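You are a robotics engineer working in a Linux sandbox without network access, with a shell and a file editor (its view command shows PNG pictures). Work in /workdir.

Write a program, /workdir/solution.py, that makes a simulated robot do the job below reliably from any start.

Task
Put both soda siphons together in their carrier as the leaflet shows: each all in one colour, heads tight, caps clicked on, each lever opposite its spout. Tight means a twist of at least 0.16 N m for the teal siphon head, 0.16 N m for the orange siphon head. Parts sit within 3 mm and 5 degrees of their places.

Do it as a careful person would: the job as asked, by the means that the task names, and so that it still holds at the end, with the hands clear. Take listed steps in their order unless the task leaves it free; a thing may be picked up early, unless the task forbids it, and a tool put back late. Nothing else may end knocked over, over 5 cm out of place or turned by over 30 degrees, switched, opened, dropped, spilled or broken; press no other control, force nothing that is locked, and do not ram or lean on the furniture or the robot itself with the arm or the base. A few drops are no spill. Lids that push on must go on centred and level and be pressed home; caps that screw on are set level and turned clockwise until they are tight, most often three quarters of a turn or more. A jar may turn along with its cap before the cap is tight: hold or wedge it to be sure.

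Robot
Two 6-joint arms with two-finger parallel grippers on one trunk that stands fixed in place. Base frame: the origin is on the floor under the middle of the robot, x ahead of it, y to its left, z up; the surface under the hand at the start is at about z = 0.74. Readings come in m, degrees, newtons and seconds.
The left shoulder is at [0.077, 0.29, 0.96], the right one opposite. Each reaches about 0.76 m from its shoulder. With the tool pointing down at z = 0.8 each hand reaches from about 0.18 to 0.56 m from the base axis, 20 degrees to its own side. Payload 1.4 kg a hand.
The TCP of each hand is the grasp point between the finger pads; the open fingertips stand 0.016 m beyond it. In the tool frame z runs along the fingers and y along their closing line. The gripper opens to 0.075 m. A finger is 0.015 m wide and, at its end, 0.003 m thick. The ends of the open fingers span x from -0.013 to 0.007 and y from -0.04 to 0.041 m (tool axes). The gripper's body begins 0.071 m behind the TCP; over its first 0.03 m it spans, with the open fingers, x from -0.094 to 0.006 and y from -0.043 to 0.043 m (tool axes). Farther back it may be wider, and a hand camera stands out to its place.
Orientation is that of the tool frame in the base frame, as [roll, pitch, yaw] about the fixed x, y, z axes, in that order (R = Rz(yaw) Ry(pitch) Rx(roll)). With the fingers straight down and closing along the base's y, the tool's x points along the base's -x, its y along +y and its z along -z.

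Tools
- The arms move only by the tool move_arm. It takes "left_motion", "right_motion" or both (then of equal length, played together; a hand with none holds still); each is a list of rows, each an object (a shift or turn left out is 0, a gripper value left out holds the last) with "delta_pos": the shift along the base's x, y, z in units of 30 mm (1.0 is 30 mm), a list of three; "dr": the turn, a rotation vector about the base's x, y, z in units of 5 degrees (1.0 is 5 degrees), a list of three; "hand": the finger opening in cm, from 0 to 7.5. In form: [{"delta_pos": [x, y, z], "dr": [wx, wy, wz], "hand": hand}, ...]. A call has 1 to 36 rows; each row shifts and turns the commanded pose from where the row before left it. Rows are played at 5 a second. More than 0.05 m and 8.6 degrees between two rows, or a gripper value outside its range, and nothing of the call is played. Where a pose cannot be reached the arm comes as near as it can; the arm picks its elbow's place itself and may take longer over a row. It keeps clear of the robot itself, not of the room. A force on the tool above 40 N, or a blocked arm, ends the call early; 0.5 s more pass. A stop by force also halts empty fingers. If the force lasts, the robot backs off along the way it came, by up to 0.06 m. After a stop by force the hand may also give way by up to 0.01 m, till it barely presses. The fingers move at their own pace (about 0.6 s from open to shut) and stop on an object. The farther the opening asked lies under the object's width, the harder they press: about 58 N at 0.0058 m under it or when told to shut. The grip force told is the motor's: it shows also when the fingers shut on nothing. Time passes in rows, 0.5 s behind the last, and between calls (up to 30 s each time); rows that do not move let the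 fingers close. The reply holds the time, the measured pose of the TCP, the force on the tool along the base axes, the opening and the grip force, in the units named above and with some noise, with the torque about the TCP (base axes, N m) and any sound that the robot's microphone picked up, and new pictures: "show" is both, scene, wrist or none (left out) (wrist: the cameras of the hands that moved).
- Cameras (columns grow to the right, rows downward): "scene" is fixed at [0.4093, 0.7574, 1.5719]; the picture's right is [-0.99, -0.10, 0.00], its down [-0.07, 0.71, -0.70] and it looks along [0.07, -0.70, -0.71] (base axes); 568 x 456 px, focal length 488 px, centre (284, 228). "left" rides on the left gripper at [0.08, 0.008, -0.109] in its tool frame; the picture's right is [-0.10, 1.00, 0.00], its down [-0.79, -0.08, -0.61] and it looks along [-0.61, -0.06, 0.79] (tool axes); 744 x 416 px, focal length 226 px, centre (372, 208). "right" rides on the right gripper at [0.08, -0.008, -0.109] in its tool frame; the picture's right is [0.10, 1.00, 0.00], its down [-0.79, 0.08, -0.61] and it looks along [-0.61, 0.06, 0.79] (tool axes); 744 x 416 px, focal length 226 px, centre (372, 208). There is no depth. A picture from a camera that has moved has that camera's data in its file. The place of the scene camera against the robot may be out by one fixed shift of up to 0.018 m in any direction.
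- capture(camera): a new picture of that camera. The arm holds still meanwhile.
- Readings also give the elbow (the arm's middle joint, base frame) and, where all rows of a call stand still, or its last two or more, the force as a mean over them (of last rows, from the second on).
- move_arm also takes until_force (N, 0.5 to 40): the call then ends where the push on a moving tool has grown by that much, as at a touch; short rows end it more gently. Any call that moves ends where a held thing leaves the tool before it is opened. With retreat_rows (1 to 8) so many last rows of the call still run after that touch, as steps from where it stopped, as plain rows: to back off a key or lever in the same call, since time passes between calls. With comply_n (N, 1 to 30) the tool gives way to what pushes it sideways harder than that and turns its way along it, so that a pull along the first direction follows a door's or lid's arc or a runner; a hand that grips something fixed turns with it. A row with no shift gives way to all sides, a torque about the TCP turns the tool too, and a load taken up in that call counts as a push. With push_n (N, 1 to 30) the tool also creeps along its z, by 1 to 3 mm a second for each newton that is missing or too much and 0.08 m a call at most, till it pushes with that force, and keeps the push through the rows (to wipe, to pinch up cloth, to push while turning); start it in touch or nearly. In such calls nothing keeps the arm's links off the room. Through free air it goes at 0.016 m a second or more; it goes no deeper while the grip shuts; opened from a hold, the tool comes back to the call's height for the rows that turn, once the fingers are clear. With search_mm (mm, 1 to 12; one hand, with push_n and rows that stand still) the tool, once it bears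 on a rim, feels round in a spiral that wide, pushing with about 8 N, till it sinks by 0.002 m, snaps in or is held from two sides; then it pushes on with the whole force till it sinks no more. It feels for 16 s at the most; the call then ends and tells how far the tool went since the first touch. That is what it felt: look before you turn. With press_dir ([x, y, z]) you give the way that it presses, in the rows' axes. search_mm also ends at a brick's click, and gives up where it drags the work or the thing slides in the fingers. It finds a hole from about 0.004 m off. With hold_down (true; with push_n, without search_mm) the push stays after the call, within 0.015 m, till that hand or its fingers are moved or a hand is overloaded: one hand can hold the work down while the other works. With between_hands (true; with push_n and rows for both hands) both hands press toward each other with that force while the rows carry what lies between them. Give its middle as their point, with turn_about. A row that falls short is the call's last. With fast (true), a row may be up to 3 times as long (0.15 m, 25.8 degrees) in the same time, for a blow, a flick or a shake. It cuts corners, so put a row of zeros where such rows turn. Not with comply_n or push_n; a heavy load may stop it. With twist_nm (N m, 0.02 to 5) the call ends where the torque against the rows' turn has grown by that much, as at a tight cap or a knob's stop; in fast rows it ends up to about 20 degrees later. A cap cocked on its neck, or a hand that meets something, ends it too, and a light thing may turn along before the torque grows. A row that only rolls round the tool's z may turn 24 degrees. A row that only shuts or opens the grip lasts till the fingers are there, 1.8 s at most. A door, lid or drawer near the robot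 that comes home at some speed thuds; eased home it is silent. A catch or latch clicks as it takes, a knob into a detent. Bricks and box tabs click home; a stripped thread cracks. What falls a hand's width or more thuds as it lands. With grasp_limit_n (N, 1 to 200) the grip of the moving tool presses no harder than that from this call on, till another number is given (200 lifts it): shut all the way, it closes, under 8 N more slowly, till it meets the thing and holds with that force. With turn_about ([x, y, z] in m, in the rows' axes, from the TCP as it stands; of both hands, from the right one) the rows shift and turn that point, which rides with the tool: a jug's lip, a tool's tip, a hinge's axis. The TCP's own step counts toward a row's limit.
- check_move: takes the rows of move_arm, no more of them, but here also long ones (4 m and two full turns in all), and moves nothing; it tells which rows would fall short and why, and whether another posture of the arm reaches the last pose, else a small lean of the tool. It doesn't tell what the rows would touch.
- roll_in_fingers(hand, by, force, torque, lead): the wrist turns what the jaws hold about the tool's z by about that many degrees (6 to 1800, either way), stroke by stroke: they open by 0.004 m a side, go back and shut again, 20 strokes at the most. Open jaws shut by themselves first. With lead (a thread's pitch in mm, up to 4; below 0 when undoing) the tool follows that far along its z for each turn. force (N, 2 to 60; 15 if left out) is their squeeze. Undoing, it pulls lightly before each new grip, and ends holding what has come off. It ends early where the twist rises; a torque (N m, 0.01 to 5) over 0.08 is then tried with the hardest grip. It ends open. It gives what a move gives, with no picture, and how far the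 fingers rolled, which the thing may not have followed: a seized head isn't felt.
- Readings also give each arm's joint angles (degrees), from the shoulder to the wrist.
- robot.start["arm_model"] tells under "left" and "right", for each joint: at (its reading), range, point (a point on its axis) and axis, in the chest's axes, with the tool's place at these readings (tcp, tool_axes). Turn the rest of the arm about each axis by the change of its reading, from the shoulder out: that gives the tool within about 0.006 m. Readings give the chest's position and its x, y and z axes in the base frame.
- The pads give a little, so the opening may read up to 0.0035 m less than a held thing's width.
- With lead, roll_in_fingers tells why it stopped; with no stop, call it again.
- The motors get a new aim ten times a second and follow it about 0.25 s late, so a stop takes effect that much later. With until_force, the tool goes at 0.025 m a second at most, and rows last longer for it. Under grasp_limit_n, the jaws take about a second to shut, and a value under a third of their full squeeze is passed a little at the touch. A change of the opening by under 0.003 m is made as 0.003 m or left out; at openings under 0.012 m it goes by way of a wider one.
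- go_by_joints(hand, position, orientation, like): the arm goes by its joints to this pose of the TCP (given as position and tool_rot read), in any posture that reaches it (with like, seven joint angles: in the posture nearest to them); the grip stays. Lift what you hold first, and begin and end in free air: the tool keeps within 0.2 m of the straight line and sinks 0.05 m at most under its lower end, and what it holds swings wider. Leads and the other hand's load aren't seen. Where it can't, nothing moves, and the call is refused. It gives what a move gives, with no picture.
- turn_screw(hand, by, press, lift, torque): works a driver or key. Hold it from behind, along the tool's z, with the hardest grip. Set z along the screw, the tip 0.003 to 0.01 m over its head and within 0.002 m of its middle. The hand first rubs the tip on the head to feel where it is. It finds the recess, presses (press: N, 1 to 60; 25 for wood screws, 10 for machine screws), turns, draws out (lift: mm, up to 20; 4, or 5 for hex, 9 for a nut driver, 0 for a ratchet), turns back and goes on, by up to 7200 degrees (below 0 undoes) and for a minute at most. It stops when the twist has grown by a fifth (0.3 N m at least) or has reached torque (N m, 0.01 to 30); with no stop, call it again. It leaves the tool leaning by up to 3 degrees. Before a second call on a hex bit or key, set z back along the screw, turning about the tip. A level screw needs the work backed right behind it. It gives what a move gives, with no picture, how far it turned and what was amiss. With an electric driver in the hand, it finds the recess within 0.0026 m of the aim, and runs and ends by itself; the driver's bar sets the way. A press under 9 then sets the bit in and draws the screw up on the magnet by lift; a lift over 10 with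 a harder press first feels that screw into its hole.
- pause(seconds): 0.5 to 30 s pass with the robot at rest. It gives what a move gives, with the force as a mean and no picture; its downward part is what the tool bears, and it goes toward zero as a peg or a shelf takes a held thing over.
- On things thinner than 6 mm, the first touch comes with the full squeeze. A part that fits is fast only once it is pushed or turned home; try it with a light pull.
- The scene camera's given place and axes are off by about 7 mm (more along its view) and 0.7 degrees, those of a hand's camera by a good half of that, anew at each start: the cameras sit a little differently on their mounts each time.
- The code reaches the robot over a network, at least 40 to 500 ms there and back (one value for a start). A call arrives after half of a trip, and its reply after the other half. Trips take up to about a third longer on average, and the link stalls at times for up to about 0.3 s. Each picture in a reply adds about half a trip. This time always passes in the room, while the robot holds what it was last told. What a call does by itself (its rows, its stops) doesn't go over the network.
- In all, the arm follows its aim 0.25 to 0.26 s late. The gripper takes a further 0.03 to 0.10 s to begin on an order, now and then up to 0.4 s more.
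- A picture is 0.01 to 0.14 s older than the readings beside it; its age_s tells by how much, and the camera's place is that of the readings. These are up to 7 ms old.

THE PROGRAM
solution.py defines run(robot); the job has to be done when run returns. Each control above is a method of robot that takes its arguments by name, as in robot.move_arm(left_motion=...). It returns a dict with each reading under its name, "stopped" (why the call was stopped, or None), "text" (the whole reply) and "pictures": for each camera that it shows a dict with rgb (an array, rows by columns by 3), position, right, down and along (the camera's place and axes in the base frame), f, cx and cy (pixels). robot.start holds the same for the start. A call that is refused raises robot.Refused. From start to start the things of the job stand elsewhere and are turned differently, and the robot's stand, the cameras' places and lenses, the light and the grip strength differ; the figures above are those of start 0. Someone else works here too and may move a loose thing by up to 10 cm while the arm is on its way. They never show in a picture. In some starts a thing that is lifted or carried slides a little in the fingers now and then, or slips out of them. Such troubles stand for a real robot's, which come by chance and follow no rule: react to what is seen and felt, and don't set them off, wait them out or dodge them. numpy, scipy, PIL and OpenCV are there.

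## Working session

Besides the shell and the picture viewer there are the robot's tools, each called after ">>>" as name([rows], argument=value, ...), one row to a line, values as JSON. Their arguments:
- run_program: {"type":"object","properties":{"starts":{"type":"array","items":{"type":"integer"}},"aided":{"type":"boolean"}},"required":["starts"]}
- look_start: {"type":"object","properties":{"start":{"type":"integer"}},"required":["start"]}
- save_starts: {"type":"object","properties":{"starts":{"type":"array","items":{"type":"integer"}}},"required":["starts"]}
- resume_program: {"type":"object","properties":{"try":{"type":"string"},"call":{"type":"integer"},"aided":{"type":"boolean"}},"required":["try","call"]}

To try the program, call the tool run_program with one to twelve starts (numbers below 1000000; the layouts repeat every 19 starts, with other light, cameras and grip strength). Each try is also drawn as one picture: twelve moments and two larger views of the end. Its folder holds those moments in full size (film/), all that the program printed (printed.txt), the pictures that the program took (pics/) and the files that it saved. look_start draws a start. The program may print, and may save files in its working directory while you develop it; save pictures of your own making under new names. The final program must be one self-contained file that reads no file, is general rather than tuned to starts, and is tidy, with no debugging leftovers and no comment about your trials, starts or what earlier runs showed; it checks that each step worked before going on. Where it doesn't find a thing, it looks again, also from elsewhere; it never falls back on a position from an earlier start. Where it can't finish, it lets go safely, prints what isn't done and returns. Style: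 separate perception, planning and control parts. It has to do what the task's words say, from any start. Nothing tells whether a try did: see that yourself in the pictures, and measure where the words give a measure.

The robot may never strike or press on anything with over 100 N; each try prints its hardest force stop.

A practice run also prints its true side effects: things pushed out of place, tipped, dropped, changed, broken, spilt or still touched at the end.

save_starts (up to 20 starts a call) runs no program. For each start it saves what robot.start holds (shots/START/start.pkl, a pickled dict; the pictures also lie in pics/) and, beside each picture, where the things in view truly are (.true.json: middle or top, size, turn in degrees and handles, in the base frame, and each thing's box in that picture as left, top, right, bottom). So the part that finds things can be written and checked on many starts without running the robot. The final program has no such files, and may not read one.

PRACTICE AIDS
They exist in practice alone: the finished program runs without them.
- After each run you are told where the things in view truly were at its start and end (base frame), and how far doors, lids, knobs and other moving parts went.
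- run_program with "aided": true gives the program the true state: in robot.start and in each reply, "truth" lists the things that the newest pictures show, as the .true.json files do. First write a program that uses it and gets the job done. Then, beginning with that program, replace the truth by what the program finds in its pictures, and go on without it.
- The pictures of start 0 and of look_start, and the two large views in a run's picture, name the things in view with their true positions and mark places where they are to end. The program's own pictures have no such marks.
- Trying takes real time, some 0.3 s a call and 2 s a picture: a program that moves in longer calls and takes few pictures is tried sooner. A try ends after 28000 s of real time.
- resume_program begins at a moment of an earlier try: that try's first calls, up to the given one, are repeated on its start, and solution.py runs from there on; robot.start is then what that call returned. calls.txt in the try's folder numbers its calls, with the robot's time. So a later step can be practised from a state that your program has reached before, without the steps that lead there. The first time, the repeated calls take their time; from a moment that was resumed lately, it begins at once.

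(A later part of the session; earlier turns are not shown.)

```bash
cd /workdir && cat src/shapes.py src/parts.py src/view.py
```

```text
import cv2
from scipy import ndimage

def pose(p=(0, 0, 0), R=np.eye(3)):
    T = np.eye(4)
    T[:3, :3], T[:3, 3] = R, p
    return T

def inverse(T):
    return pose(-T[:3, :3].T @ T[:3, 3], T[:3, :3].T)

def carry(T, X):
    return np.asarray(X, float) @ T[:3, :3].T + T[:3, 3]

def frame_along(z):
    """A rotation whose third column is z."""
    z = unit(z)
    x = unit(np.cross([0, 1, 0] if abs(z[1]) < 0.9 else [1, 0, 0], z))
    return np.column_stack([x, np.cross(z, x), z])

def rows_unit(V):
    return V / (np.linalg.norm(V, axis=-1, keepdims=True) + 1e-12)

class Lathe:
    """A solid of revolution; the profile runs anticlockwise through (radius, height) in mm."""

    def __init__(self, colour, profile, place=np.eye(4), sides=48):
        self.colour, self.place, self.back = colour, place, inverse(place)
        a = np.array(profile, float) / 1000
        b = np.roll(a, -1, 0)
        normal = rows_unit((b - a)[:, ::-1] * [1, -1])
        turn = np.arange(sides) * 2 * math.pi / sides
        step = 2 * math.pi / sides

        def spin(v, t):
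            return np.column_stack([v[0] * np.cos(t), v[0] * np.sin(t), np.full(len(t), v[1])])
        edges, skin = [], []
        for k in range(len(a)):
            if max(a[k, 0], b[k, 0]) == 0:
                continue
            cuts = np.linspace(a[k], b[k], 2 + int(np.linalg.norm(b[k] - a[k]) / 0.012))
            for s, e in zip(cuts, cuts[1:]):
                edges.append([spin(s, turn), spin(e, turn), spin(normal[k], turn - step / 2), spin(normal[k], turn + step / 2)])
            if a[k, 0] > 0:
                edges.append([spin(a[k], turn), spin(a[k], turn + step), spin(normal[k - 1], turn + step / 2), spin(normal[k], turn + step / 2)])
            for s in np.linspace(a[k], b[k], 2 + int(np.linalg.norm(b[k] - a[k]) / 0.006))[:-1]:
                skin.append(spin(s, np.linspace(0, 2 * math.pi, max(2, int(s[0] * 1100)))[1:]))
        self.edges = np.concatenate(edges, 1)
        self.edges[:2] = carry(place, self.edges[:2])
        self.edges[2:] = self.edges[2:] @ place[:3, :3].T
        self.skin = carry(place, np.vstack(skin))
        self.cell, self.low = 0.0004, a[:, 1].min() - 0.03
        r, z = np.meshgrid(np.arange(0, a[:, 0].max() + 0.03, self.cell), np.arange(self.low, a[:, 1].max() + 0.03, self.cell), indexing='ij')
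        grid = np.stack([r + 1e-7, z + 1e-7], -1)
        gap, inside = np.full(r.shape, 9.0), np.zeros(r.shape, bool)
        for s, e in zip(a, b):
            if max(s[0], e[0]) > 0:
                t = np.clip((grid - s) @ (e - s) / ((e - s) @ (e - s)), 0, 1)
                gap = np.minimum(gap, np.linalg.norm(grid - s - t[..., None] * (e - s), axis=-1))
                if s[1] != e[1]:
                    inside ^= ((s[1] > grid[..., 1]) != (e[1] > grid[..., 1])) & (grid[..., 0] < s[0] + (grid[..., 1] - s[1]) * (e[0] - s[0]) / (e[1] - s[1]))
        self.table = np.where(inside, -gap, gap)

    def distance(self, X):
        X = carry(self.back, X)
        i, j = np.hypot(X[..., 0], X[..., 1]) / self.cell, (X[..., 2] - self.low) / self.cell
        ci, cj = np.minimum(i, self.table.shape[0] - 1), np.clip(j, 0, self.table.shape[1] - 1)
        d = self.table[(ci + 0.5).astype(int), (cj + 0.5).astype(int)]
        beyond = np.hypot(i - ci, j - cj) * self.cell
        return np.where(beyond > 0, np.hypot(d, beyond), d)

class Hull:
    """A convex solid given by its corners in mm."""

    def __init__(self, colour, corners, place=np.eye(4)):
        from scipy.spatial import ConvexHull
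        self.colour = colour
        V = carry(place, np.array(corners, float) / 1000)
        hull = ConvexHull(V)
        self.planes = np.unique(hull.equations.round(6), axis=0)
        edges, skin = [], []
        for i, (face, near) in enumerate(zip(hull.simplices, hull.neighbors)):
            n = 1 + int(np.linalg.norm(V[face] - V[np.roll(face, 1)], axis=1).max() / 0.007)
            skin += [(V[face].T @ [u, v, n - u - v]) / n for u in range(n + 1) for v in range(n + 1 - u)]
            for k, j in enumerate(near):
                n1, n2 = hull.equations[[i, j], :3]
                if j > i and n1 @ n2 < 0.99999:
                    s, e = V[np.delete(face, k)]
                    cuts = np.linspace(s, e, 2 + int(np.linalg.norm(e - s) / 0.012))
                    edges += [[a, b, n1, n2] for a, b in zip(cuts, cuts[1:])]
        self.edges = np.array(edges).transpose(1, 0, 2)
        skin = np.array(skin)
        self.skin = skin[np.unique((skin / 0.004).round(), axis=0, return_index=True)[1]]

    def distance(self, X):
        return (X @ self.planes[:, :3].T + self.planes[:, 3]).max(-1)

def box(colour, xs, ys, zs, place=np.eye(4)):
    return Hull(colour, [(x, y, z) for x in xs for y in ys for z in zs], place)

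def rod(colour, a, b, radius):
    a, b = np.array(a, float), np.array(b, float)
    return Lathe(colour, [(0, 0), (radius, 0), (radius, n), (0, n)], pose(a / 1000, frame_along(b - a)), 16)

class Shape:
    """Solids less hollows, with the edges that a camera can see and points on the skin."""

    def __init__(self, solids, hollows=()):
        self.solids, self.hollows = solids, hollows
        edges = [s.edges for s in solids]
        self.colours = [s.colour for s in solids for _ in s.edges[0]]
        for h in hollows:
            rim = h.edges[:, (h.edges[2, :, 2] > 0.99) ^ (h.edges[3, :, 2] > 0.99)]
            rim[2:, :, :2] *= -1
            edges.append(rim)
            self.colours += [solids[0].colour] * rim.shape[1]
        self.edges, self.colours = np.concatenate(edges, 1), np.array(self.colours)
        self.skin = np.vstack([s.skin for s in solids])
        self.skin_colours = np.array([s.colour for s in solids for _ in s.skin])
        outer = self.distance(self.skin) > -0.001
        self.skin, self.skin_colours = self.skin[outer], self.skin_colours[outer]
        self.middle = (self.skin.min(0) + self.skin.max(0)) / 2
        self.radius = np.linalg.norm(self.skin - self.middle, axis=1).max() + 0.001

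    def distance(self, X):
        d = np.min([s.distance(X) for s in self.solids], 0)
        for h in self.hollows:
            d = np.maximum(d, -h.distance(np.minimum(X, [9, 9, h.skin[:, 2].mean()])))
        return d

    def blocks(self, X, eye):
        """Which of the points X this shape hides from the eye (all in its own frame)."""
        ray = eye - X
        length = np.linalg.norm(ray, axis=1)
        ray = ray / length[:, None]
        mid = ((self.middle - X) * ray).sum(1)
        half = self.radius ** 2 - (np.linalg.norm(self.middle - X, axis=1) ** 2 - mid ** 2)
        t = np.maximum(mid - np.sqrt(np.maximum(half, 0)), 0)
        end = np.where(half > 0, np.minimum(mid + np.sqrt(np.maximum(half, 0)), length), -1)
        hidden = np.zeros(len(X), bool)
        todo = np.nonzero(t < end)[0]
        while len(todo):
            d = self.distance(X[todo] + ray[todo] * t[todo, None])
            hidden[todo[d < 0]] = True
            t[todo] += np.maximum(d, 0.002)
            todo = todo[(d >= 0) & (t[todo] < end[todo])]
        return hidden
TABLE = 0.74
POCKET_Y, POCKET_FLOOR = 0.062, 0.006
def shifted(x=0, y=0, z=0):
    return pose((x, y, z))
PROFILE = {
 'bottle': [(0,0),(34.5,0),(37.5,3),(37.5,80),(36.5,89),(33,97),(26,104.5),(19,110.5),(15.7,114),(15.7,138),(14.8,139),(14.8,154.5),(14.3,155),(9.5,155),(9.5,110),(0,110)],
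 'seal': [(4.7,0),(9,0),(9,7),(13.5,7),(13.5,15),(4.7,15)],
 'tube': [(0,0),(4,0),(4,130),(9,130),(9,142),(0,142)],
 'pin': [(0,0),(5.8,0),(5.8,22.5),(7.8,22.5),(7.8,31),(7,32),(0,32)],
 'head': [(15.5,0),(21,0),(21,24),(18.5,44),(13,44),(13,56),(6.5,56),(6.5,36),(15.5,36)],
 'cap': [(13.5,0),(17,0),(17,22),(13,27.5),(0,27.5),(0,20),(13.5,20)],
}
def build_shape(kind, colour=None):
    if kind == 'carrier':
        return Shape([box('wood', (-55, 55), (-122, 122), (0, 45))],
                     [Lathe('wood', [(0, 6), (39.4, 6), (39.4, 45), (0, 45)], shifted(y=y)) for y in (POCKET_Y, -POCKET_Y)])
    if kind == 'stand':
        return Shape([box('brown', (-55, 55), (-35, 35), (0, 8)), box('brown', (-55, 55), (-20, 20), (8, 58))])
    colour = colour or {'seal': 'red', 'tube': 'white', 'pin': 'brass'}[kind]
    solids = [Lathe(colour, PROFILE[kind])]
    if kind == 'head':
        solids += [rod('steel', (17, 0, 33), (38, 0, 33), 4), rod('steel', (38, 0, 33), (48, 0, 21), 4)]
    if kind == 'cap':
        solids += [box('steel', (-36, -15), (-5, 5), (21, 24)), Hull('steel', [(x, y, z + t) for x, z in ((-36, 21), (-47, 14)) for y in (-5, 5) for t in (0, 3)])]
    return Shape(solids)
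def band(x, lo, hi, soft):
    return np.clip(np.minimum(x - lo, hi - x) / soft + 0.5, 0, 1)

class View:
    """One picture: its colours, sorted into materials, and the camera that took it."""

    def __init__(self, picture, balance=None):
        self.f, self.centre = picture['f'], np.array([picture['cx'] - 0.5, picture['cy'] - 0.5])
        R = np.column_stack([picture[k] for k in ('right', 'down', 'along')])
        self.told = self.T = pose(picture['position'], Rot.from_matrix(R).as_matrix())
        raw = np.asarray(picture['rgb'], np.float32)
        self.size = np.array(raw.shape[1::-1])
        smooth = cv2.GaussianBlur(raw, (0, 0), 0.7)
        if balance is None:
            top, low = smooth.max(2), smooth.min(2)
            grey = smooth[(top - low < 0.3 * top) & (top > 100) & (top < 245)]
            balance = np.median(grey / grey.mean(1, keepdims=True), 0)
        self.balance = balance
        self.rgb = (raw / balance).astype(np.float32)
        smooth = (smooth / balance).astype(np.float32)
        hue, self.sat, self.val = cv2.split(cv2.cvtColor(smooth, cv2.COLOR_RGB2HSV))
        self.hue = (hue + 60) % 360 - 60
        self.masks = {}

    def mask(self, colour):
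        """How far each pixel looks like that material, from 0 to 1."""
        if colour not in self.masks:
            s, v = self.sat, self.val
            h = self.hue - np.clip(v - 140, 0, 130) * 0.07
            vivid = band(s * v, 12, 999, 8)
            self.masks[colour] = {
                'teal': lambda: band(self.hue, 160, 198, 8) * band(s, 0.3, 9, 0.15) * vivid,
                'red': lambda: band(self.hue, -10, 12, 4) * band(s, 0.33, 9, 0.15) * vivid,
                'orange': lambda: band(h, 12, 28, 4) * band(s, 0.55, 9, 0.12) * vivid,
                'brown': lambda: band(h, 15, 28, 4) * band(s, 0.28, 0.6, 0.1) * vivid,
                'wood': lambda: band(h, 27, 62, 4) * band(s, 0.2, 0.68, 0.1) * vivid,
                'brass': lambda: band(h, 29, 55, 4) * band(s, 0.35, 9, 0.15) * vivid,
                'white': lambda: band(s, -1, 0.2, 0.1) * band(v, 70, 999, 30),
                'steel': lambda: band(s, -1, 0.25, 0.1),
                'black': lambda: band(v, -99, 100, 30) * band(s * v, -99, 16, 8),
            }[colour]().astype(np.float32)
        return self.masks[colour]

    def project(self, X):
        """Pixels and depths of points in the base frame."""
        P = (X - self.T[:3, 3]) @ self.T[:3, :3]
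        z = P[..., 2]
        return self.centre + self.f * P[..., :2] / np.maximum(z, 1e-3)[..., None], z

    def inside(self, uv, z, margin=3):
        return (z > 0.02) & (uv > margin).all(-1) & (uv < self.size - 1 - margin).all(-1)

    def ray(self, uv):
        uv = np.asarray(uv, float)
        return np.concatenate([(uv - self.centre) / self.f, np.ones(uv.shape[:-1] + (1,))], -1) @ self.T[:3, :3].T

    def at_height(self, uv, z):
        ray = self.ray(uv)
        return self.T[:3, 3] + ray * ((z - self.T[2, 3]) / np.minimum(ray[..., 2:], -1e-3))

def sample(image, uv):
    uv = uv.astype(np.float32)
    return cv2.remap(image, uv[..., 0], uv[..., 1], cv2.INTER_LINEAR, borderMode=cv2.BORDER_REPLICATE)

class Outline:
    """Points on the edges of a shape that a view should show, with their normals in the picture."""

    def __init__(self, view, shape, T, others=(), count=140):
        eye = carry(inverse(T), view.T[:3, 3])
        a, b, n1, n2 = shape.edges
        sight = rows_unit(eye - (a + b) / 2)
        f1, f2 = (n1 * sight).sum(1), (n2 * sight).sum(1)
        rim = (f1 > 0) != (f2 > 0)
        crease = (np.minimum(f1, f2) > 0.15) & ((n1 * n2).sum(1) < 0.5)
        pick = np.nonzero(rim | crease)[0]
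        (ua, za), (ub, zb) = view.project(carry(T, a[pick])), view.project(carry(T, b[pick]))
        length = np.linalg.norm(ub - ua, axis=1) * (view.inside(ua, za, -9) & view.inside(ub, zb, -9))
        ends = np.cumsum(length)
        self.spacing = max(1.5, ends[-1] / count / 1.5)
        at = np.arange(self.spacing / 2, ends[-1], self.spacing)
        k = np.searchsorted(ends, at)
        t = ((at - ends[k]) / length[k] + 1)[:, None]
        e = pick[k]
        local = a[e] * (1 - t) + b[e] * t
        out = rows_unit(n1[e] + n2[e])
        X, lifted = carry(T, local), carry(T, local + 0.0008 * out)
        uv, z = view.project(X)
        normal = rows_unit((ub - ua)[k][:, ::-1] * [1, -1])
        normal *= np.where(((view.project(lifted)[0] - uv) * normal).sum(1) < 0, -1, 1)[:, None]
        keep = view.inside(uv, z) & (X[:, 2] > TABLE + 0.0015)
        for other, U in [(shape, T), *others]:
            if keep.any():
                back = inverse(U)
                keep[keep] = ~other.blocks(carry(back, lifted[keep]), carry(back, view.T[:3, 3]))
        self.local, self.uv, self.normal = local[keep], uv[keep], normal[keep]
        self.rim, self.colours = rim[e][keep], shape.colours[e][keep]

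    def slopes(self, view, T):
        """Present pixels, and their shifts along the normals for each unit of a twist of the shape."""
        X = carry(T, self.local)
        uv, z = view.project(X)
        g = np.column_stack([self.normal * view.f, -((uv - view.centre) * self.normal).sum(1)]) / z[:, None] @ view.T[:3, :3].T
        return uv, np.hstack([g, np.cross(X, g)])

    def strips(self, image, offsets):
        return sample(image, self.uv[:, None] + self.normal[:, None] * offsets[:, None])

    def material(self, view, offsets):
        out = np.zeros((len(self.uv), len(offsets)), np.float32)
        for colour in set(self.colours):
            out[self.colours == colour] = self.strips(view.mask(colour), offsets)[self.colours == colour]
        return out

    def seek_colour(self, view, reach):
        """Offsets to where the material ends, within `reach` pixels, and how clear each is."""
        n = int(np.max(reach)) + 5
        offsets = np.arange(-n, n + 1.0)
        m = self.material(view, offsets)
        step = ndimage.correlate1d(m, np.array([1, 1, 1, 0, -1, -1, -1]) / 3, mode='nearest')
        best = (step * np.exp(-0.5 * (offsets / np.reshape(reach, (-1, 1)) * 1.3) ** 2) * (abs(offsets) <= np.reshape(reach, (-1, 1)))).argmax(1)
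        clear = step[np.arange(len(best)), best] * self.rim * ~np.isin(self.colours, ('white', 'steel'))
        return offsets[best], np.where(clear > 0.4, clear, 0)

    def seek_edge(self, view, reach):
        """Offsets, to a fraction of a pixel, to the sharpest change of colour nearby."""
        n = int(np.max(reach)) + 4
        offsets = np.arange(-n, n + 0.1, 0.5)
        along = self.normal[:, None, ::-1] * [1, -1]
        grid = self.uv[:, None] + self.normal[:, None] * offsets[:, None]
        strip = sum(sample(view.rgb, grid + along * t) for t in (-1, 0, 1)) / 3
        slope = ndimage.gaussian_filter1d(strip, 1.3, axis=1, order=1, mode='nearest') * 2
        grey = slope.mean(2, keepdims=True)
        size = np.sqrt(((slope - grey) ** 2).sum(2) + 0.5 * grey[..., 0] ** 2)
        m = self.material(view, offsets)
        within, without = np.maximum(np.roll(m, 3, 1), np.roll(m, 5, 1)), np.roll(m, -4, 1)
        peak = (size >= np.roll(size, 1, 1)) & (size > np.roll(size, -1, 1)) & (abs(offsets) <= np.reshape(reach, (-1, 1)))
        worth = np.sqrt(size) * peak * (0.15 + within) * (1 - 0.4 * without)
        best = (worth * np.exp(-0.5 * (offsets / np.reshape(reach, (-1, 1)) * 1.3) ** 2)).argmax(1).clip(1, len(offsets) - 2)
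        i = np.arange(len(best))
        l, c, r = size[i, best - 1], size[i, best], size[i, best + 1]
        found = offsets[best] + 0.25 * (r - l) / np.maximum(2 * c - l - r, 1e-6)
        clear = np.clip((c - 2.5) / 8, 0, 1) * peak[i, best] * (within[i, best] > 0.3)
        return np.where(clear > 0, found, 0), clear
```

```bash
cd /workdir && cat dev.py src/x1.py src/x3b.py src/x6.py mont.py build.py; cat a5.py a7.py
```

```text
import pickle,sys,json,os,time
_src='\n'.join(open(f'/workdir/src/{n}.py').read() for n in ['kin','shapes','parts','view'])
exec(compile(_src,'lib','exec'))
from PIL import Image,ImageDraw
np.set_printoptions(precision=2,suppress=True,linewidth=170)
_S={}
def shp(kind,col=None):
    if (kind,col) not in _S: _S[kind,col]=build_shape(kind,col)
    return _S[kind,col]
def true_things(tr):
    out=[]
    for t in tr:
        n=t['name'];c=np.array(t['centre']);col=n.split()[0] if n.split()[0] in('teal','orange') else None
        kind=n.split()[-1]
        if kind=='leaflet':continue
        R=rz(t['yaw']*DEG)
        if kind=='carrier': R=rz((t['yaw']+90)*DEG)
        if t['tilt']>0 or kind=='cap': continue
        out.append([kind,shp(kind,col),pose([c[0],c[1],t['foot_top_z'][0]],R)])
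    return out
def draw(view,items,sc=2,crop=None,rot=True):
    im=Image.fromarray(np.clip(view.rgb,0,255).astype(np.uint8))
    l,t,r,b=crop or (0,0,*view.size)
    im=im.crop((l,t,r,b)).resize((int((r-l)*sc),int((b-t)*sc)),Image.BICUBIC);d=ImageDraw.Draw(im)
    for s,T in items:
        o=Outline(view,s,T,[(a,U) for a,U in items if U is not T],count=400)
        for u,rim in zip(o.uv,o.rim):
            x,y=(u+0.5-[l,t])*sc
            d.rectangle((x-.5,y-.5,x+.5,y+.5),fill=(0,255,0) if rim else (0,120,255))
    return im.rotate(180) if rot else im
def grid(ims,cols,fn='/workdir/v/a.png'):
    w=max(i.width for i in ims);h=max(i.height for i in ims)
    M=Image.new('RGB',(w*cols,h*((len(ims)+cols-1)//cols)))
    for k,i in enumerate(ims): M.paste(i,(k%cols*w,k//cols*h))
    M.save(fn)
def twist(T,d):
    R=rotv(d[3:]); c=T[:3,3]
    return pose(c+d[:3]+np.cross(d[3:],c),R@T[:3,:3])
def fit_cam(v,things,search=True):
    if search:
        pts=[(s.skin[::max(1,len(s.skin)//40)],s.skin_colours[0],T) for k,s,T in things if k in('carrier','bottle','stand')]
        best=(-1,None);T0=v.T
        M={c:cv2.GaussianBlur(v.mask(c),(0,0),2) for _,c,_ in pts}
        for a in np.arange(-8,8.1,1.6):
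            for b in np.arange(-8,8.1,1.6):
              for c_ in (-4,0,4):
                v.T=T0@pose(R=rotv(np.array([a,b,c_])*DEG));sc=0
                for P,c,T in pts:
                    uv,z=v.project(carry(T,P)); sc+=(sample(M[c],uv[None])[0]*v.inside(uv,z)).sum()
                if sc>best[0]:best=(sc,v.T)
        v.T=best[1]
    for reach,fine in ([(16,0),(12,0),(8,0),(5,0)] if search else [])+[(3,1),(2,1),(1.5,1)]:
        obs=[]
        for k,s,T in things:
            if not fine and k in('tube',): continue
            o=Outline(v,s,T,[(a,U) for _,a,U in things if U is not T])
            if len(o.uv)<5: continue
            off,w=o.seek_edge(v,reach) if fine else o.seek_colour(v,reach)
            obs.append((o,T,o.uv+o.normal*off[:,None],w,k))
        for it in range(4):
            H=np.eye(6)*1e-3;g=np.zeros(6);rs=[]
            for o,T,tg,w,k in obs:
                uv,A=o.slopes(v,T);r=((tg-uv)*o.normal).sum(1);ww=w/(1+(r/(reach/(2 if it<2 else 3)))**2)**2
                H+=A.T@(A*ww[:,None]);g+=A.T@(ww*r);rs.append(r[w>0])
            v.T=twist(v.T,-np.linalg.solve(H,g))
    r=np.concatenate(rs)
    return np.median(abs(r)),len(r),H,obs
import pickle
LOG = []
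class H:
    def __init__(s, robot):
        s.r = robot; s.last = robot.start
        s.cmd = {h: s.pose(h) for h in ('left', 'right')}
    def pose(s, h):
        return np.array(s.last[h + '_position']), rpy(s.last[h + '_tool_rot'])
    def rec(s, tag, out):
        s.last = out
        LOG.append((tag, out))
        return out
    def go(s, h, p, R, show=None, hand=None, **k):
        p0, R0 = s.cmd[h]
        d = np.array(p) - p0; w = logr(R @ R0.T)
        n = max(2, int(math.ceil(max(np.linalg.norm(d) / 0.035, np.degrees(np.linalg.norm(w)) / 7))))
        rows = [dict(delta_pos=list(d / n / 0.03), dr=list(np.degrees(w) / n / 5)) for _ in range(n)] + [{}]
        if hand is not None: rows[0]['hand'] = hand
        if show: k['show'] = show
        out = s.rec('go', s.r.move_arm(**{h + '_motion': rows}, **k))
        s.cmd[h] = (np.array(p), R)
        p1, R1 = s.pose(h)
        print('go', h, np.round(p, 4), 'err', np.round((p1 - p) * 1000, 1), np.round(np.degrees(logr(R1 @ R.T)), 1), out['stopped'], out[h + '_joint angles'], out[h+'_wrist_force'])
        extra = [l for l in out['text'].split('\n') if not l.startswith(('left', 'right', 'chest', 'clock'))]
        if extra: print('   ', extra)
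        return out
    def cap(s, c):
        out = s.r.capture(camera=c)
        LOG.append(('cap', out))
        return out
CAM = {'left': np.array([0.08, 0.008, -0.109]), 'right': np.array([0.08, -0.008, -0.109])}
def goq(h, side, q1, show=None, extra=1, hand=None):
    p0, R0 = h.cmd[side]
    q0 = ik(side, p0, R0)
    n = 1
    while True:
        P = [fk(side, q0 + (q1 - q0) * k / n) for k in range(n + 1)]
        rows = [dict(delta_pos=list((b[0] - a[0]) / 0.03), dr=list(logr(b[1] @ a[1].T) / DEG / 5)) for a, b in zip(P, P[1:])]
        if all(np.linalg.norm(r['delta_pos']) < 1.5 and np.linalg.norm(r['dr']) < 1.65 for r in rows): break
        n += 1
    k = {'show': show} if show else {}
    if hand is not None: rows[0]['hand'] = hand
    out = h.r.move_arm(**{side + '_motion': rows + [{}] * extra}, **k)
    h.last = out; LOG.append((('goq', side, q1), out))
    h.cmd[side] = fk(side, q1)
    qm = joints_of(side, out[side + '_joint angles'])
    extra = [l for l in out['text'].split('\n') if not l.startswith(('left', 'right', 'chest', 'clock'))]
    if out['stopped'] or extra: print(side, out['stopped'], extra)
    return out

def safe(side, q):
    o, a, p, R = chain(side, q)
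    pts = [p + R @ v for v in ([0, 0, 0.016], [0.1, 0, -0.109], [-0.094, 0.05, -0.07], [-0.094, -0.05, -0.07], [0, .05, -.07], [0, -.05, -.07])]
    return all(x[2] > 0.93 and x[0] < 0.66 and x[0] > 0.2 for x in pts) and o[4][2] > 0.97 and o[3][2] > 0.97

import time
def path(h, side, qs, tag, **k):
    P = [h.cmd[side]] + [fk(side, q) for q in qs]
    rows = [dict(delta_pos=list((b[0] - a[0]) / 0.03), dr=list(logr(b[1] @ a[1].T) / DEG / 5)) for a, b in zip(P, P[1:])]
    out = h.r.move_arm(**{side + '_motion': rows}, **k)
    h.cmd[side] = P[-1]; h.last = out; LOG.append(((tag, side, qs), out))
    extra = [l for l in out['text'].split('\n') if not l.startswith(('left', 'right', 'chest', 'clock'))]
    if out['stopped'] or extra: print(tag, out['stopped'], extra)
    return joints_of(side, out[side + '_joint angles'])

def run(robot):
    t0 = time.time(); print('t0', t0 % 10000)
    h = H(robot)
    R = tool_rot(-30, 45)
    goq(h, 'left', ik('left', np.array([0.44, 0.13, 0.95]), R), hand=0)
    goq(h, 'left', ik('left', np.array([0.44, 0.13, 0.80]), R))
    for z in (0.775, 0.76, 0.75, 0.74):
        q = ik('left', np.array([0.44, 0.13, z]), R)
        qm = path(h, 'left', [q, q], 'down')
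    K = np.array([80, 80, 80, 10, 10, 10.])
    J = jacobian('left', qm)
    for F in (2, 4, 7, 10, 13, 16, 20, 10, 0):
        q = qm + J.T @ [0, 0, -F, 0, 0, 0] / K
        q0 = ik('left', *h.cmd['left'])
        path(h, 'left', [q0 + (q - q0) * t for t in (0.2, 0.4, 0.6, 0.8, 1, 1, 1)], F)
    goq(h, 'left', ik('left', np.array([0.44, 0.13, 0.9]), R))
    print('t1', time.time() - t0, h.last['clock'])
    t0 = time.time()
    for i in range(3): robot.capture(camera='left')
    print('pics', time.time() - t0)
    t0 = time.time(); x = 0
    for i in range(3000000): x += i * i
    print('cpu', time.time() - t0)
    import os; print(os.getcwd(), os.path.exists('/workdir/dev.py'), os.cpu_count())
    for tag, o in LOG: o.pop('text', None)
    pickle.dump(LOG, open('log.pkl', 'wb'))
import sys
from PIL import Image, ImageDraw
# usage: mont.py out cols scale crop(l,t,r,b or -) rot files...
out,cols,sc,crop,rot=sys.argv[1],int(sys.argv[2]),float(sys.argv[3]),sys.argv[4],int(sys.argv[5])
ims=[]
for f in sys.argv[6:]:
    im=Image.open(f).convert('RGB')
    if crop!='-': im=im.crop(tuple(map(int,crop.split(','))))
    if rot: im=im.rotate(rot,expand=True)
    im=im.resize((int(im.width*sc),int(im.height*sc)),Image.LANCZOS)
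    ImageDraw.Draw(im).text((3,3),f.split('/')[-1],fill=(255,255,0))
    ims.append(im)
w=max(i.width for i in ims);h=max(i.height for i in ims)
M=Image.new('RGB',(w*cols,h*((len(ims)+cols-1)//cols)))
for k,i in enumerate(ims): M.paste(i,(k%cols*w,k//cols*h))
M.save(out)
import sys
open('solution.py','w').write('\n\n'.join(open(f'src/{n}.py').read() for n in sys.argv[1:]))
exec(open('dev.py').read())
import collections
things=true_things(json.load(open('shots/0/pics/000_scene.true.json'))['things'])
out={}
RES=collections.defaultdict(list)
for st in (0,19):
    L=pickle.load(open(f'runs/004_start{st}/log.pkl','rb'))
    for tag,o in L[1:]:
        side=tag[1]
        if side not in o['pictures']: continue
        v=View(o['pictures'][side])
        m,n,H,obs=fit_cam(v,things)
        if m>0.5: print('bad',st,side,m);continue
        out.setdefault((st,side),[]).append(dict(q=joints_of(side,o[side+'_joint angles']),qc=tag[2],told=v.told,T=v.T,H=H,p=o[side+'_position'],rot=o[side+'_tool_rot'],m=m))
        for ol,T,tg,w,k in obs:
            off,w=ol.seek_edge(v,2.5)
            uv,A=ol.slopes(v,T);r=((ol.uv+ol.normal*off[:,None]-uv)*ol.normal).sum(1)
            g=A[:,:3]@T[:3,:3]
            for l,gg,rr,ww in zip(ol.local,g,r,w):
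                if ww>0.5:
                    if k in('carrier','stand'): 
                        if k=='carrier' and abs(np.hypot(l[0],abs(l[1])-POCKET_Y)-0.04)<0.002:
                            e=unit([l[0],l[1]-np.sign(l[1])*POCKET_Y,0]); RES[k,'pocket'].append([gg@e,gg[1]*np.sign(l[1]),gg[2],rr])
                        else: RES[k,round(l[2]*1000) if round(l[2]*1000) in (0,8,45,58) else -1].append([gg[0]*np.sign(l[0]),gg[1]*np.sign(l[1]),gg[2],rr])
                    else:
                        e=unit(l*[1,1,0]);P=np.array(PROFILE[k]);d=np.linalg.norm(P-[np.hypot(*l[:2])*1000,l[2]*1000],axis=1)
                        key=tuple(P[d.argmin()].tolist()) if d.min()<0.5 else ('side',round(np.hypot(*l[:2])*1000))
                        RES[k,key].append([gg@e,gg[2],rr])
pickle.dump(out,open('cal.pkl','wb'))
for k in sorted(RES,key=str):
    a=np.array(RES[k]);A=a[:,:-1]/1000;r=a[:,-1];w=np.ones(len(r))
    if len(r)<60: continue
    for it in range(6):
        x=np.linalg.solve(A.T@(A*w[:,None])+np.eye(A.shape[1])*2,A.T@(w*r));e=r-A@x;w=1/(1+(e/0.6)**2)
    print(k,len(r),x,np.median(abs(e)).round(2))
exec(open('dev.py').read())
from scipy.optimize import least_squares
D=pickle.load(open('cal.pkl','rb'))
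MASS=[(1,2,1.3),(2,3,1.0),(3,4,0.4)]
def grav(side,q):
    o,a,p,R=chain(side,q)
    coms=[((o[1]+o[2])/2,1.3,1),((o[2]+o[3])/2,1.0,2),((o[3]+o[4])/2,0.45,3),(o[4]+R@[0,0,0.02],0.35,4),(o[4]+R@[0.005,0,0.08],0.6,5)]
    return np.array([sum(a[j]@np.cross(c-o[j],[0,0,-9.81*m]) for c,m,k in coms if k>=j) for j in range(6)])
def prep(side,S):
    for s in S:
        p,R=np.array(s['p']),rpy(s['rot'])
        s['tool']=pose(p,R); s['g']=grav(side,s['q']); s['J']=jacobian(side,s['q'])
        s['y']=np.r_[(s['T'][:3,3]-s['told'][:3,3])*1000,logr(s['T'][:3,:3]@s['told'][:3,:3].T)/DEG]
def col(v,w,at,c):  # twist about point at -> camera
    return np.r_[(np.array(v,float)+np.cross(w,c-at))*1000,np.array(w)/DEG]
def feats(side,s,names):
    c=s['told'][:3,3];p=s['tool'][:3,3];R=s['tool'][:3,:3];J=s['J'];o,a,_,_=chain(side,s['q']);F=[];sg=[];nm=[];Z=np.zeros(3);I=np.eye(3)
    def add(f,sig,n):F.append(f);sg.append(sig);nm.append(n)
    Jc=[col(J[:3,j],J[3:,j],p,c) for j in range(6)]
    if 'mount' in names:
        for k in range(3): add(col(R[:,k]/1000,Z,c,c),5,f'mt{k}')
        for k in range(3): add(col(Z,R[:,k]*DEG,c,c),0.6,f'mr{k}')
    if 'off' in names:
        for j in range(6): add(Jc[j]*DEG,3,f'q{j}')
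    if 'grav' in names:
        for j in range(1,6): add(Jc[j]*DEG*s['g'][j],1,f'g{j}')
    if 'sgn' in names:
        for j in range(1,6): add(Jc[j]*DEG*np.tanh(s['g'][j]/0.05),1,f's{j}')
    if 'lag' in names:
        for j in range(6): add(Jc[j]*DEG*np.tanh((s['qc'][j]-s['q'][j])/DEG/0.2),1,f'l{j}')
    if 'gain' in names:
        for j in range(6): add(Jc[j]*DEG*(s['q'][j]-[0,.3,1.6,1,0,0][j]),2,f'k{j}')
    if 'base' in names:
        for k in range(3): add(col(I[k]/1000,Z,c,c),10,f'bt{k}')
        for k in range(3): add(col(Z,I[k]*DEG,o[0],c),2,f'br{k}')
    if 'wrot' in names:
        for k in range(3): add(col(Z,I[k]*DEG,p,c),3,f'wr{k}')
    if 'trot' in names:
        for k in range(3): add(col(Z,R[:,k]*DEG,p,c),3,f'tr{k}')
    if 'jrot' in names:
        for j in range(6): add(col(Z,a[j]*DEG,p,c),3,f'jr{j}')
    q=s['q'];Zr=rz(q[0]);Fr=[I,Zr,Zr@ry(q[1]),Zr@ry(q[1]+q[2]),Zr@ry(q[1]+q[2]+q[3]),Zr@ry(q[1]+q[2]+q[3]-math.pi)@rx(q[4]),R]
    if 'geot' in names:
        for j in range(1,6):
            for k in range(3): add(col(Fr[j][:,k]/1000,Z,c,c),3,f't{j}{"xyz"[k]}')
    if 'geor' in names:
        for j in range(1,6):
            for k in range(3): add(col(Z,Fr[j][:,k]*DEG,o[j],c),0.7,f'r{j}{"xyz"[k]}')
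    if 'tt' in names:
        for k in range(3): add(col(R[:,k]/1000,Z,c,c),5,f'tt{k}')
    if 'wt' in names:
        for k in range(3): add(col(I[k]/1000,Z,c,c),10,f'bt{k}')
    return np.array(F).T,np.array(sg),nm
W=np.array([1,1,1,4,4,4.])/0.7
def fit(side,S,names,show=False):
    A=[feats(side,s,names) for s in S];sg,nm=A[0][1:];F=np.array([a[0] for a in A]);y=np.array([s['y'] for s in S])
    def solve(idx):
        M=(F[idx]*W[None,:,None]).reshape(-1,len(sg));return np.linalg.solve(M.T@M+np.diag(1/sg**2),M.T@(y[idx]*W).ravel())
    x=solve(np.arange(len(S)));r=y-F@x
    loo=np.array([y[i]-F[i]@solve(np.delete(np.arange(len(S)),i)) for i in range(len(S))])
    print(names,'rms',r.std(0),'loo',loo.std(0))
    if show: print('   ',' '.join(f'{n}={v:.2f}' for n,v in zip(nm,x)))
    return r
if __name__=='__main__':
  for (st,side),S in D.items():
    prep(side,S);print(st,side)
    B=['mount','off','base']
    for names in (B,B+['geot'],B+['geor'],B+['geot','geor'],B+['trot'],B+['trot','gain'],B+['trot','grav'],B+['trot','lag'],B+['trot','grav','geot','geor','gain']):
        fit(side,S,names,names in (B,B+['trot','grav']))
```

View /workdir/start0/pics/000_scene.png

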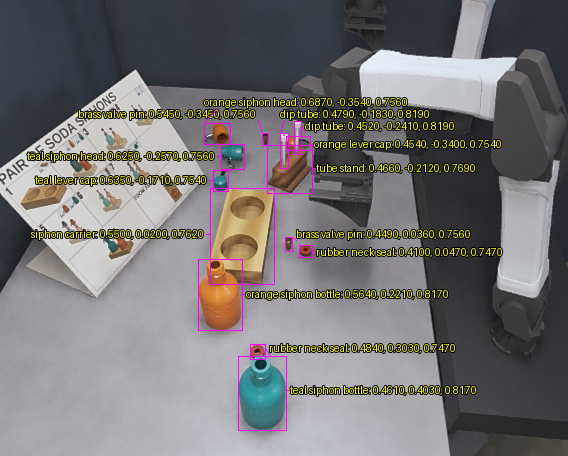

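```bash
cd /workdir && ls runs runs/002_start0 runs/002_start0/pics runs/003_start17/pics runs/005_start19/pics; cat shots/0/pics/000_scene.true.json | head -c 5000
```

```text
runs:
002_start0
003_start17
004_start0
004_start19
005_start19
006_start19
007_start0
007_start19

runs/002_start0:
calls.txt
film
film.png
log.pkl
pics
printed.txt
solution.py

runs/002_start0/pics:
000_left.json
000_left.png
000_right.json
000_right.png
000_scene.json
000_scene.png
001_left.json
001_left.png
002_left.json
002_left.png
002_scene.json
002_scene.png
003_left.json
003_left.png
004_left.json
004_left.png
005_left.json
005_left.png
006_left.json
006_left.png
009_left.json
009_left.png
010_left.json
010_left.png
013_right.json
013_right.png
014_right.json
014_right.png
015_right.json
015_right.png
016_right.json
016_right.png
018_right.json
018_right.png
019_right.json
019_right.png
019_scene.json
019_scene.png

runs/003_start17/pics:
000_left.json
000_left.png
000_right.json
000_right.png
000_scene.json
000_scene.png
002_left.json
002_left.png
003_left.json
003_left.png
005_left.json
005_left.png
006_left.json
006_left.png
007_left.json
007_left.png
009_left.json
009_left.png
010_left.json
010_left.png

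runs/005_start19/pics:
000_left.json
000_left.png
000_right.json
000_right.png
000_scene.json
000_scene.png
002_left.json
002_left.png
003_left.json
003_left.png
005_left.json
005_left.png
006_left.json
006_left.png
007_left.json
007_left.png
009_left.json
009_left.png
062_right.json
062_right.png
063_right.json
063_right.png
065_right.json
065_right.png
066_right.json
066_right.png
068_right.json
068_right.png
069_right.json
069_right.png
072_left.json
072_left.png
073_right.json
073_right.png
074_left.json
074_left.png
076_right.json
076_right.png
077_left.json
077_left.png
078_right.json
078_right.png
079_left.json
079_left.png
081_right.json
081_right.png
082_left.json
082_left.png
083_right.json
083_right.png
084_left.json
084_left.png
086_right.json
086_right.png
{"time_s": 0.0, "things": [{"name": "teal siphon bottle", "centre": [0.461, 0.403, 0.817], "size": [0.076, 0.076, 0.155], "yaw": -59.0, "tilt": 0, "foot_top_z": [0.74, 0.895], "box": [238, 356, 286, 430]}, {"name": "rubber neck seal", "centre": [0.484, 0.303, 0.747], "size": [0.027, 0.027, 0.015], "yaw": 65.0, "tilt": 0, "foot_top_z": [0.74, 0.755], "box": [250, 344, 265, 359]}, {"name": "dip tube", "centre": [0.479, -0.183, 0.819], "size": [0.018, 0.018, 0.142], "yaw": -115.0, "tilt": 0, "foot_top_z": [0.748, 0.89], "box": [280, 133, 288, 168]}, {"name": "brass valve pin", "centre": [0.449, 0.036, 0.756], "size": [0.016, 0.016, 0.032], "yaw": 96.0, "tilt": 0, "foot_top_z": [0.74, 0.772], "box": [285, 237, 292, 251]}, {"name": "orange siphon bottle", "centre": [0.564, 0.221, 0.817], "size": [0.076, 0.076, 0.155], "yaw": 79.0, "tilt": 0, "foot_top_z": [0.74, 0.895], "box": [198, 259, 242, 330]}, {"name": "rubber neck seal", "centre": [0.41, 0.047, 0.747], "size": [0.027, 0.027, 0.015], "yaw": 91.0, "tilt":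 0, "foot_top_z": [0.74, 0.755], "box": [299, 245, 312, 257]}, {"name": "dip tube", "centre": [0.452, -0.241, 0.819], "size": [0.018, 0.018, 0.142], "yaw": -115.0, "tilt": 0, "foot_top_z": [0.748, 0.89], "box": [294, 121, 301, 154]}, {"name": "brass valve pin", "centre": [0.545, -0.345, 0.756], "size": [0.016, 0.016, 0.032], "yaw": 4.0, "tilt": 0, "foot_top_z": [0.74, 0.772], "box": [262, 133, 268, 145]}, {"name": "teal siphon head", "centre": [0.625, -0.257, 0.756], "size": [0.042, 0.073, 0.056], "yaw": 91.0, "tilt": 90, "foot_top_z": [0.727, 0.786], "box": [221, 144, 244, 169]}, {"name": "teal lever cap", "centre": [0.635, -0.171, 0.754], "size": [0.034, 0.064, 0.028], "yaw": 176.0, "tilt": 0, "foot_top_z": [0.74, 0.767], "box": [213, 170, 228, 191]}, {"name": "orange siphon head", "centre": [0.687, -0.354, 0.756], "size": [0.042, 0.073, 0.056], "yaw": 22.0, "tilt": 90, "foot_top_z": [0.727, 0.786], "box": [204, 123, 230, 144]}, {"name": "orange lever cap", "centre": [0.454, -0.34, 0.754], "size": [0.034, 0.064, 0.028], "yaw": 94.0, "tilt": 0, "foot_top_z": [0.74, 0.767], "box": [286, 136, 310, 150]}, {"name": "siphon carrier", "centre": [0.55, 0.02, 0.762], "size": [0.244, 0.11, 0.045], "yaw": -90.0, "tilt": 0, "foot_top_z": [0.74, 0.785], "box": [210, 188, 274, 284]}, {"name": "tube stand", "centre": [0.466, -0.212, 0.769], "size": [0.11, 0.07, 0.058], "yaw": -115.0, "tilt": 0, "foot_top_z": [0.74, 0.798], "box": [267, 145, 312, 193]}]}
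```

```bash
cd /workdir && python3 mont.py v/a.png 2 1 - 180 runs/002_start0/pics/01[3-9]_right.png && python3 mont.py v/b.png 2 1 - 180 runs/003_start17/pics/00[3-9]_left.png runs/003_start17/pics/010_left.png
```

```text
(no output)
```

View /workdir/v/a.png

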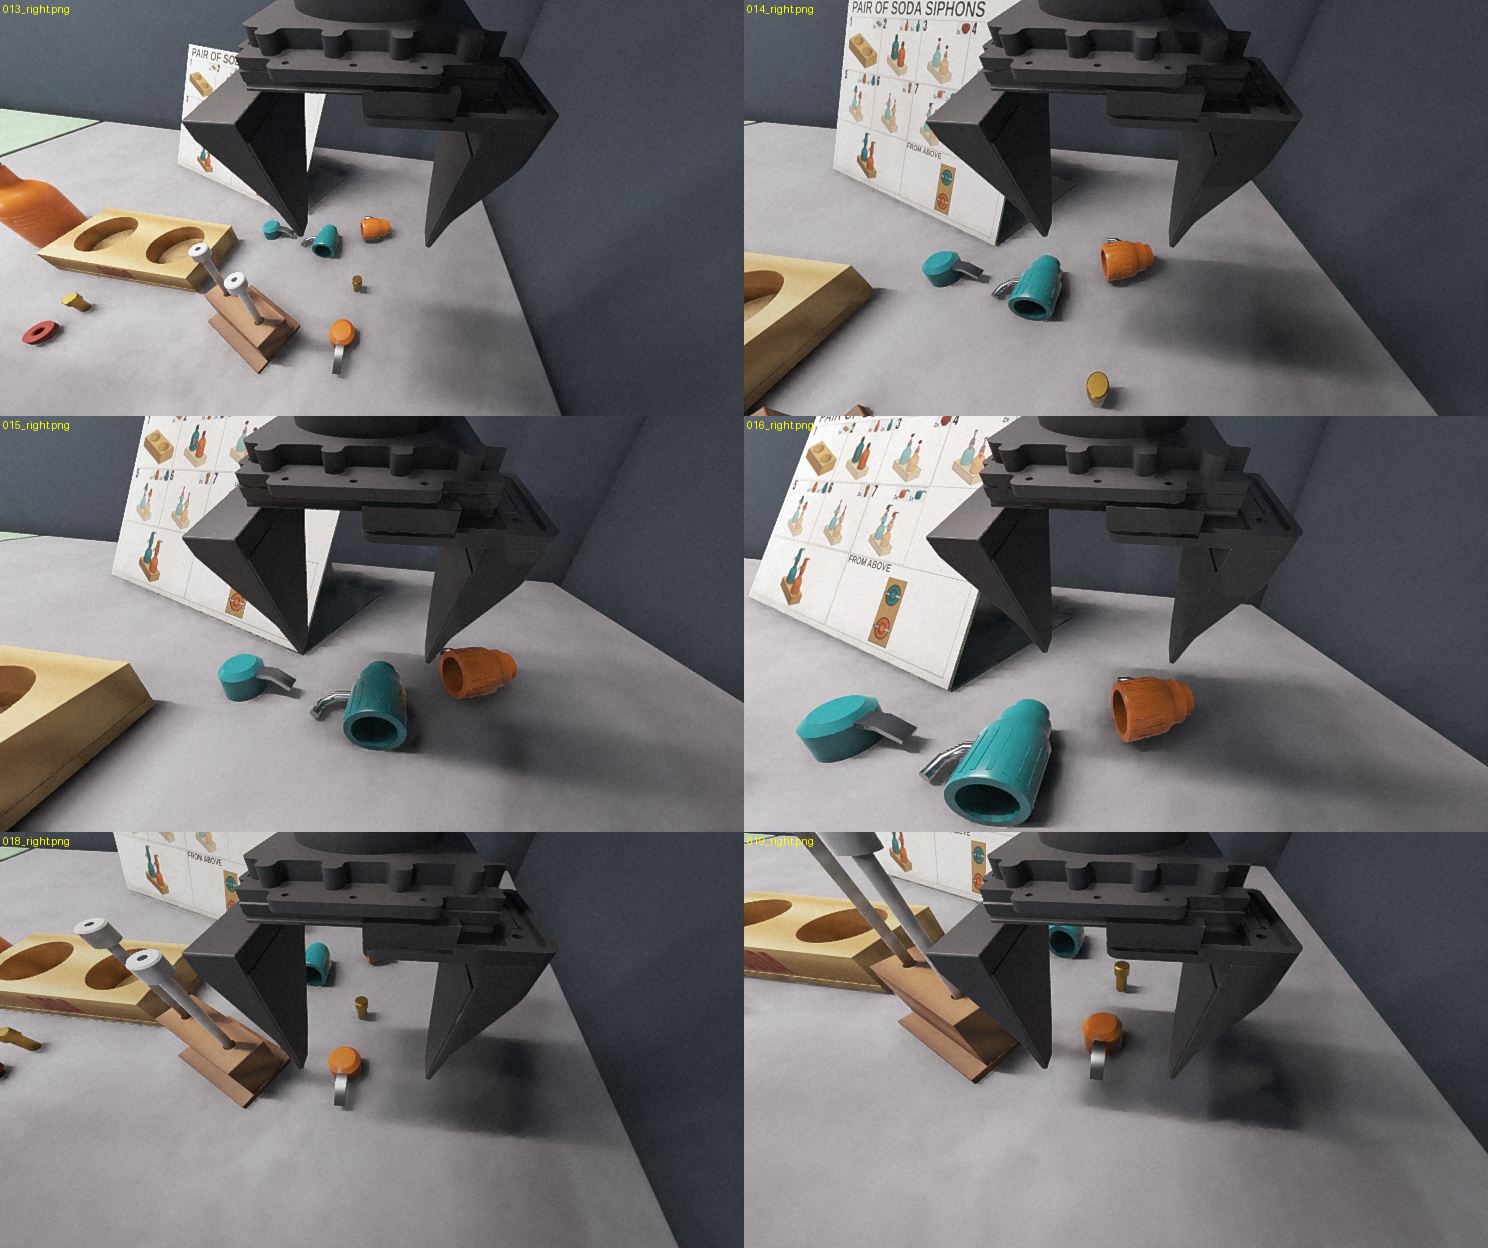

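View /workdir/v/b.png

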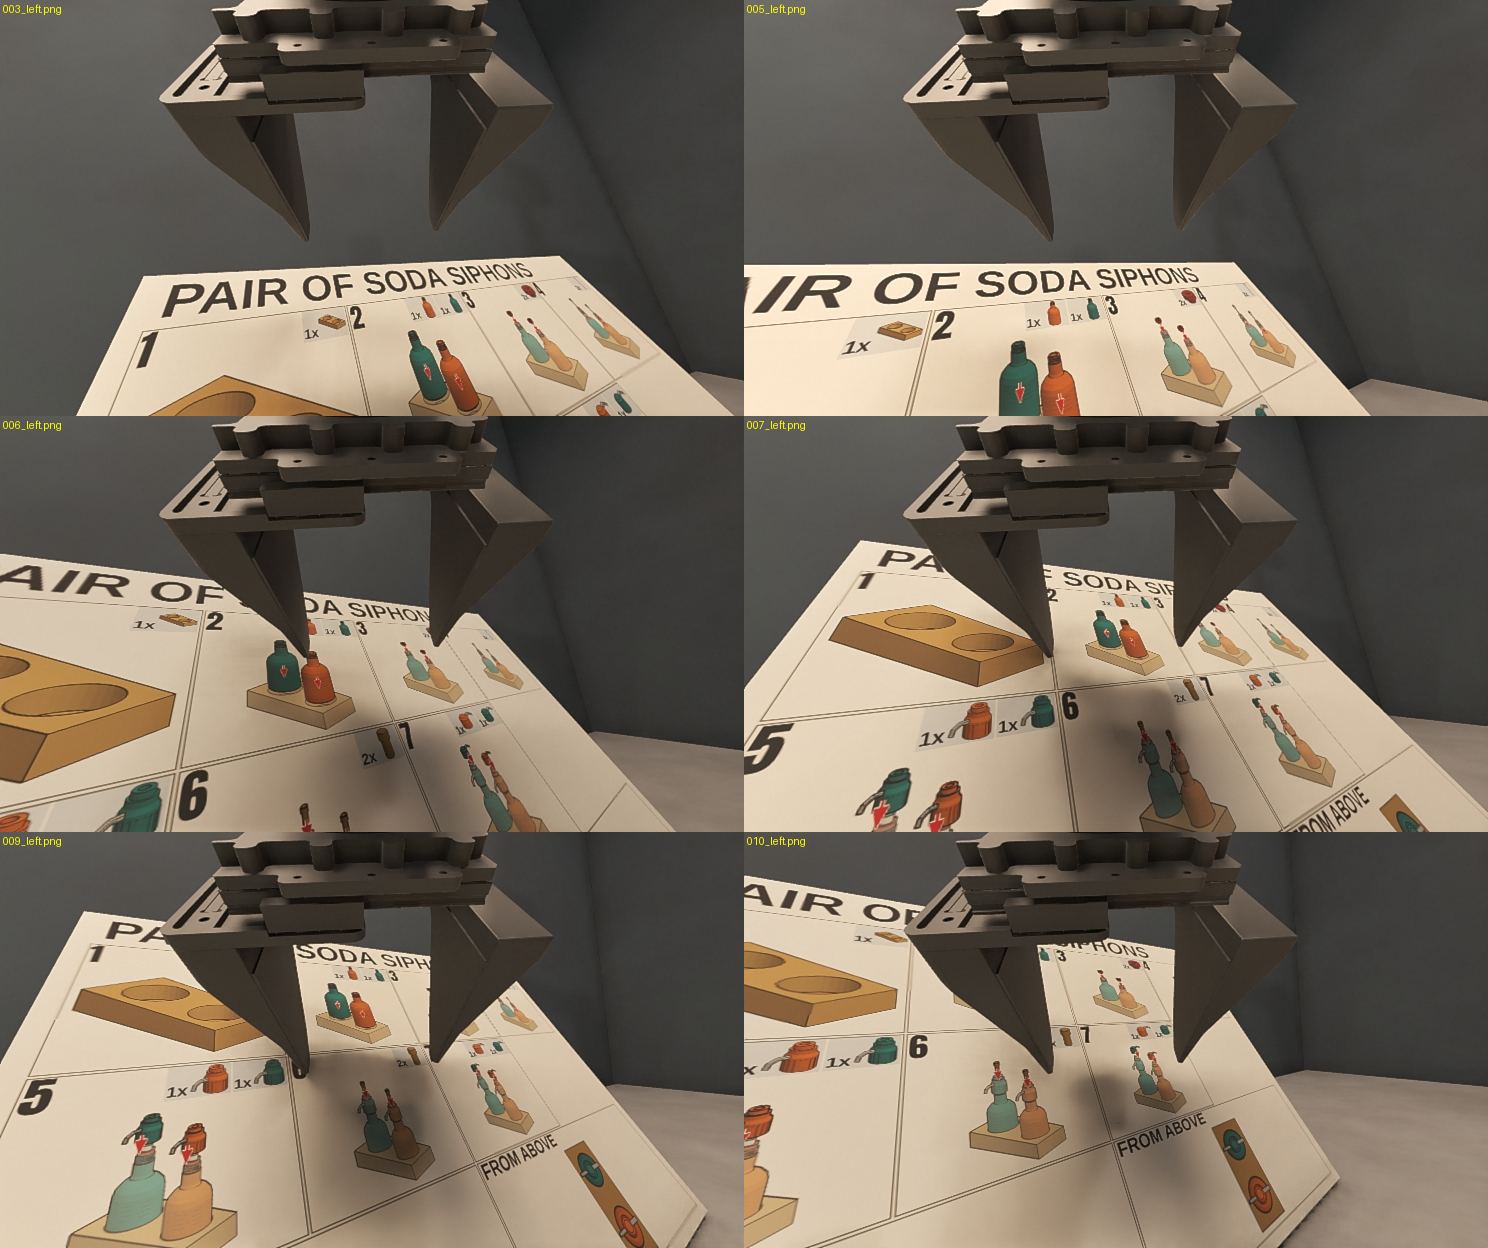

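```bash
cd /workdir && python3 - <<'E'
from PIL import Image
def c(f,box,s):
    im=Image.open(f).convert('RGB').rotate(180).crop(box); return im.resize((im.width*s,im.height*s),Image.BICUBIC)
a=c('runs/002_start0/pics/016_right.png',(40,240,470,416),3)
b=c('runs/002_start0/pics/015_right.png',(200,210,530,350),4)
d=c('runs/003_start17/pics/007_left.png',(190,270,350,330),6)
e=c('runs/002_start0/pics/019_right.png',(320,160,400,260),4)
M=Image.new('RGB',(1320,a.height+b.height+400))
M.paste(a,(0,0));M.paste(b,(0,a.height));M.paste(d,(0,a.height+b.height));M.paste(e,(970,a.height+b.height));M.save('v/a.png')
E
```

```text
(no output)
```

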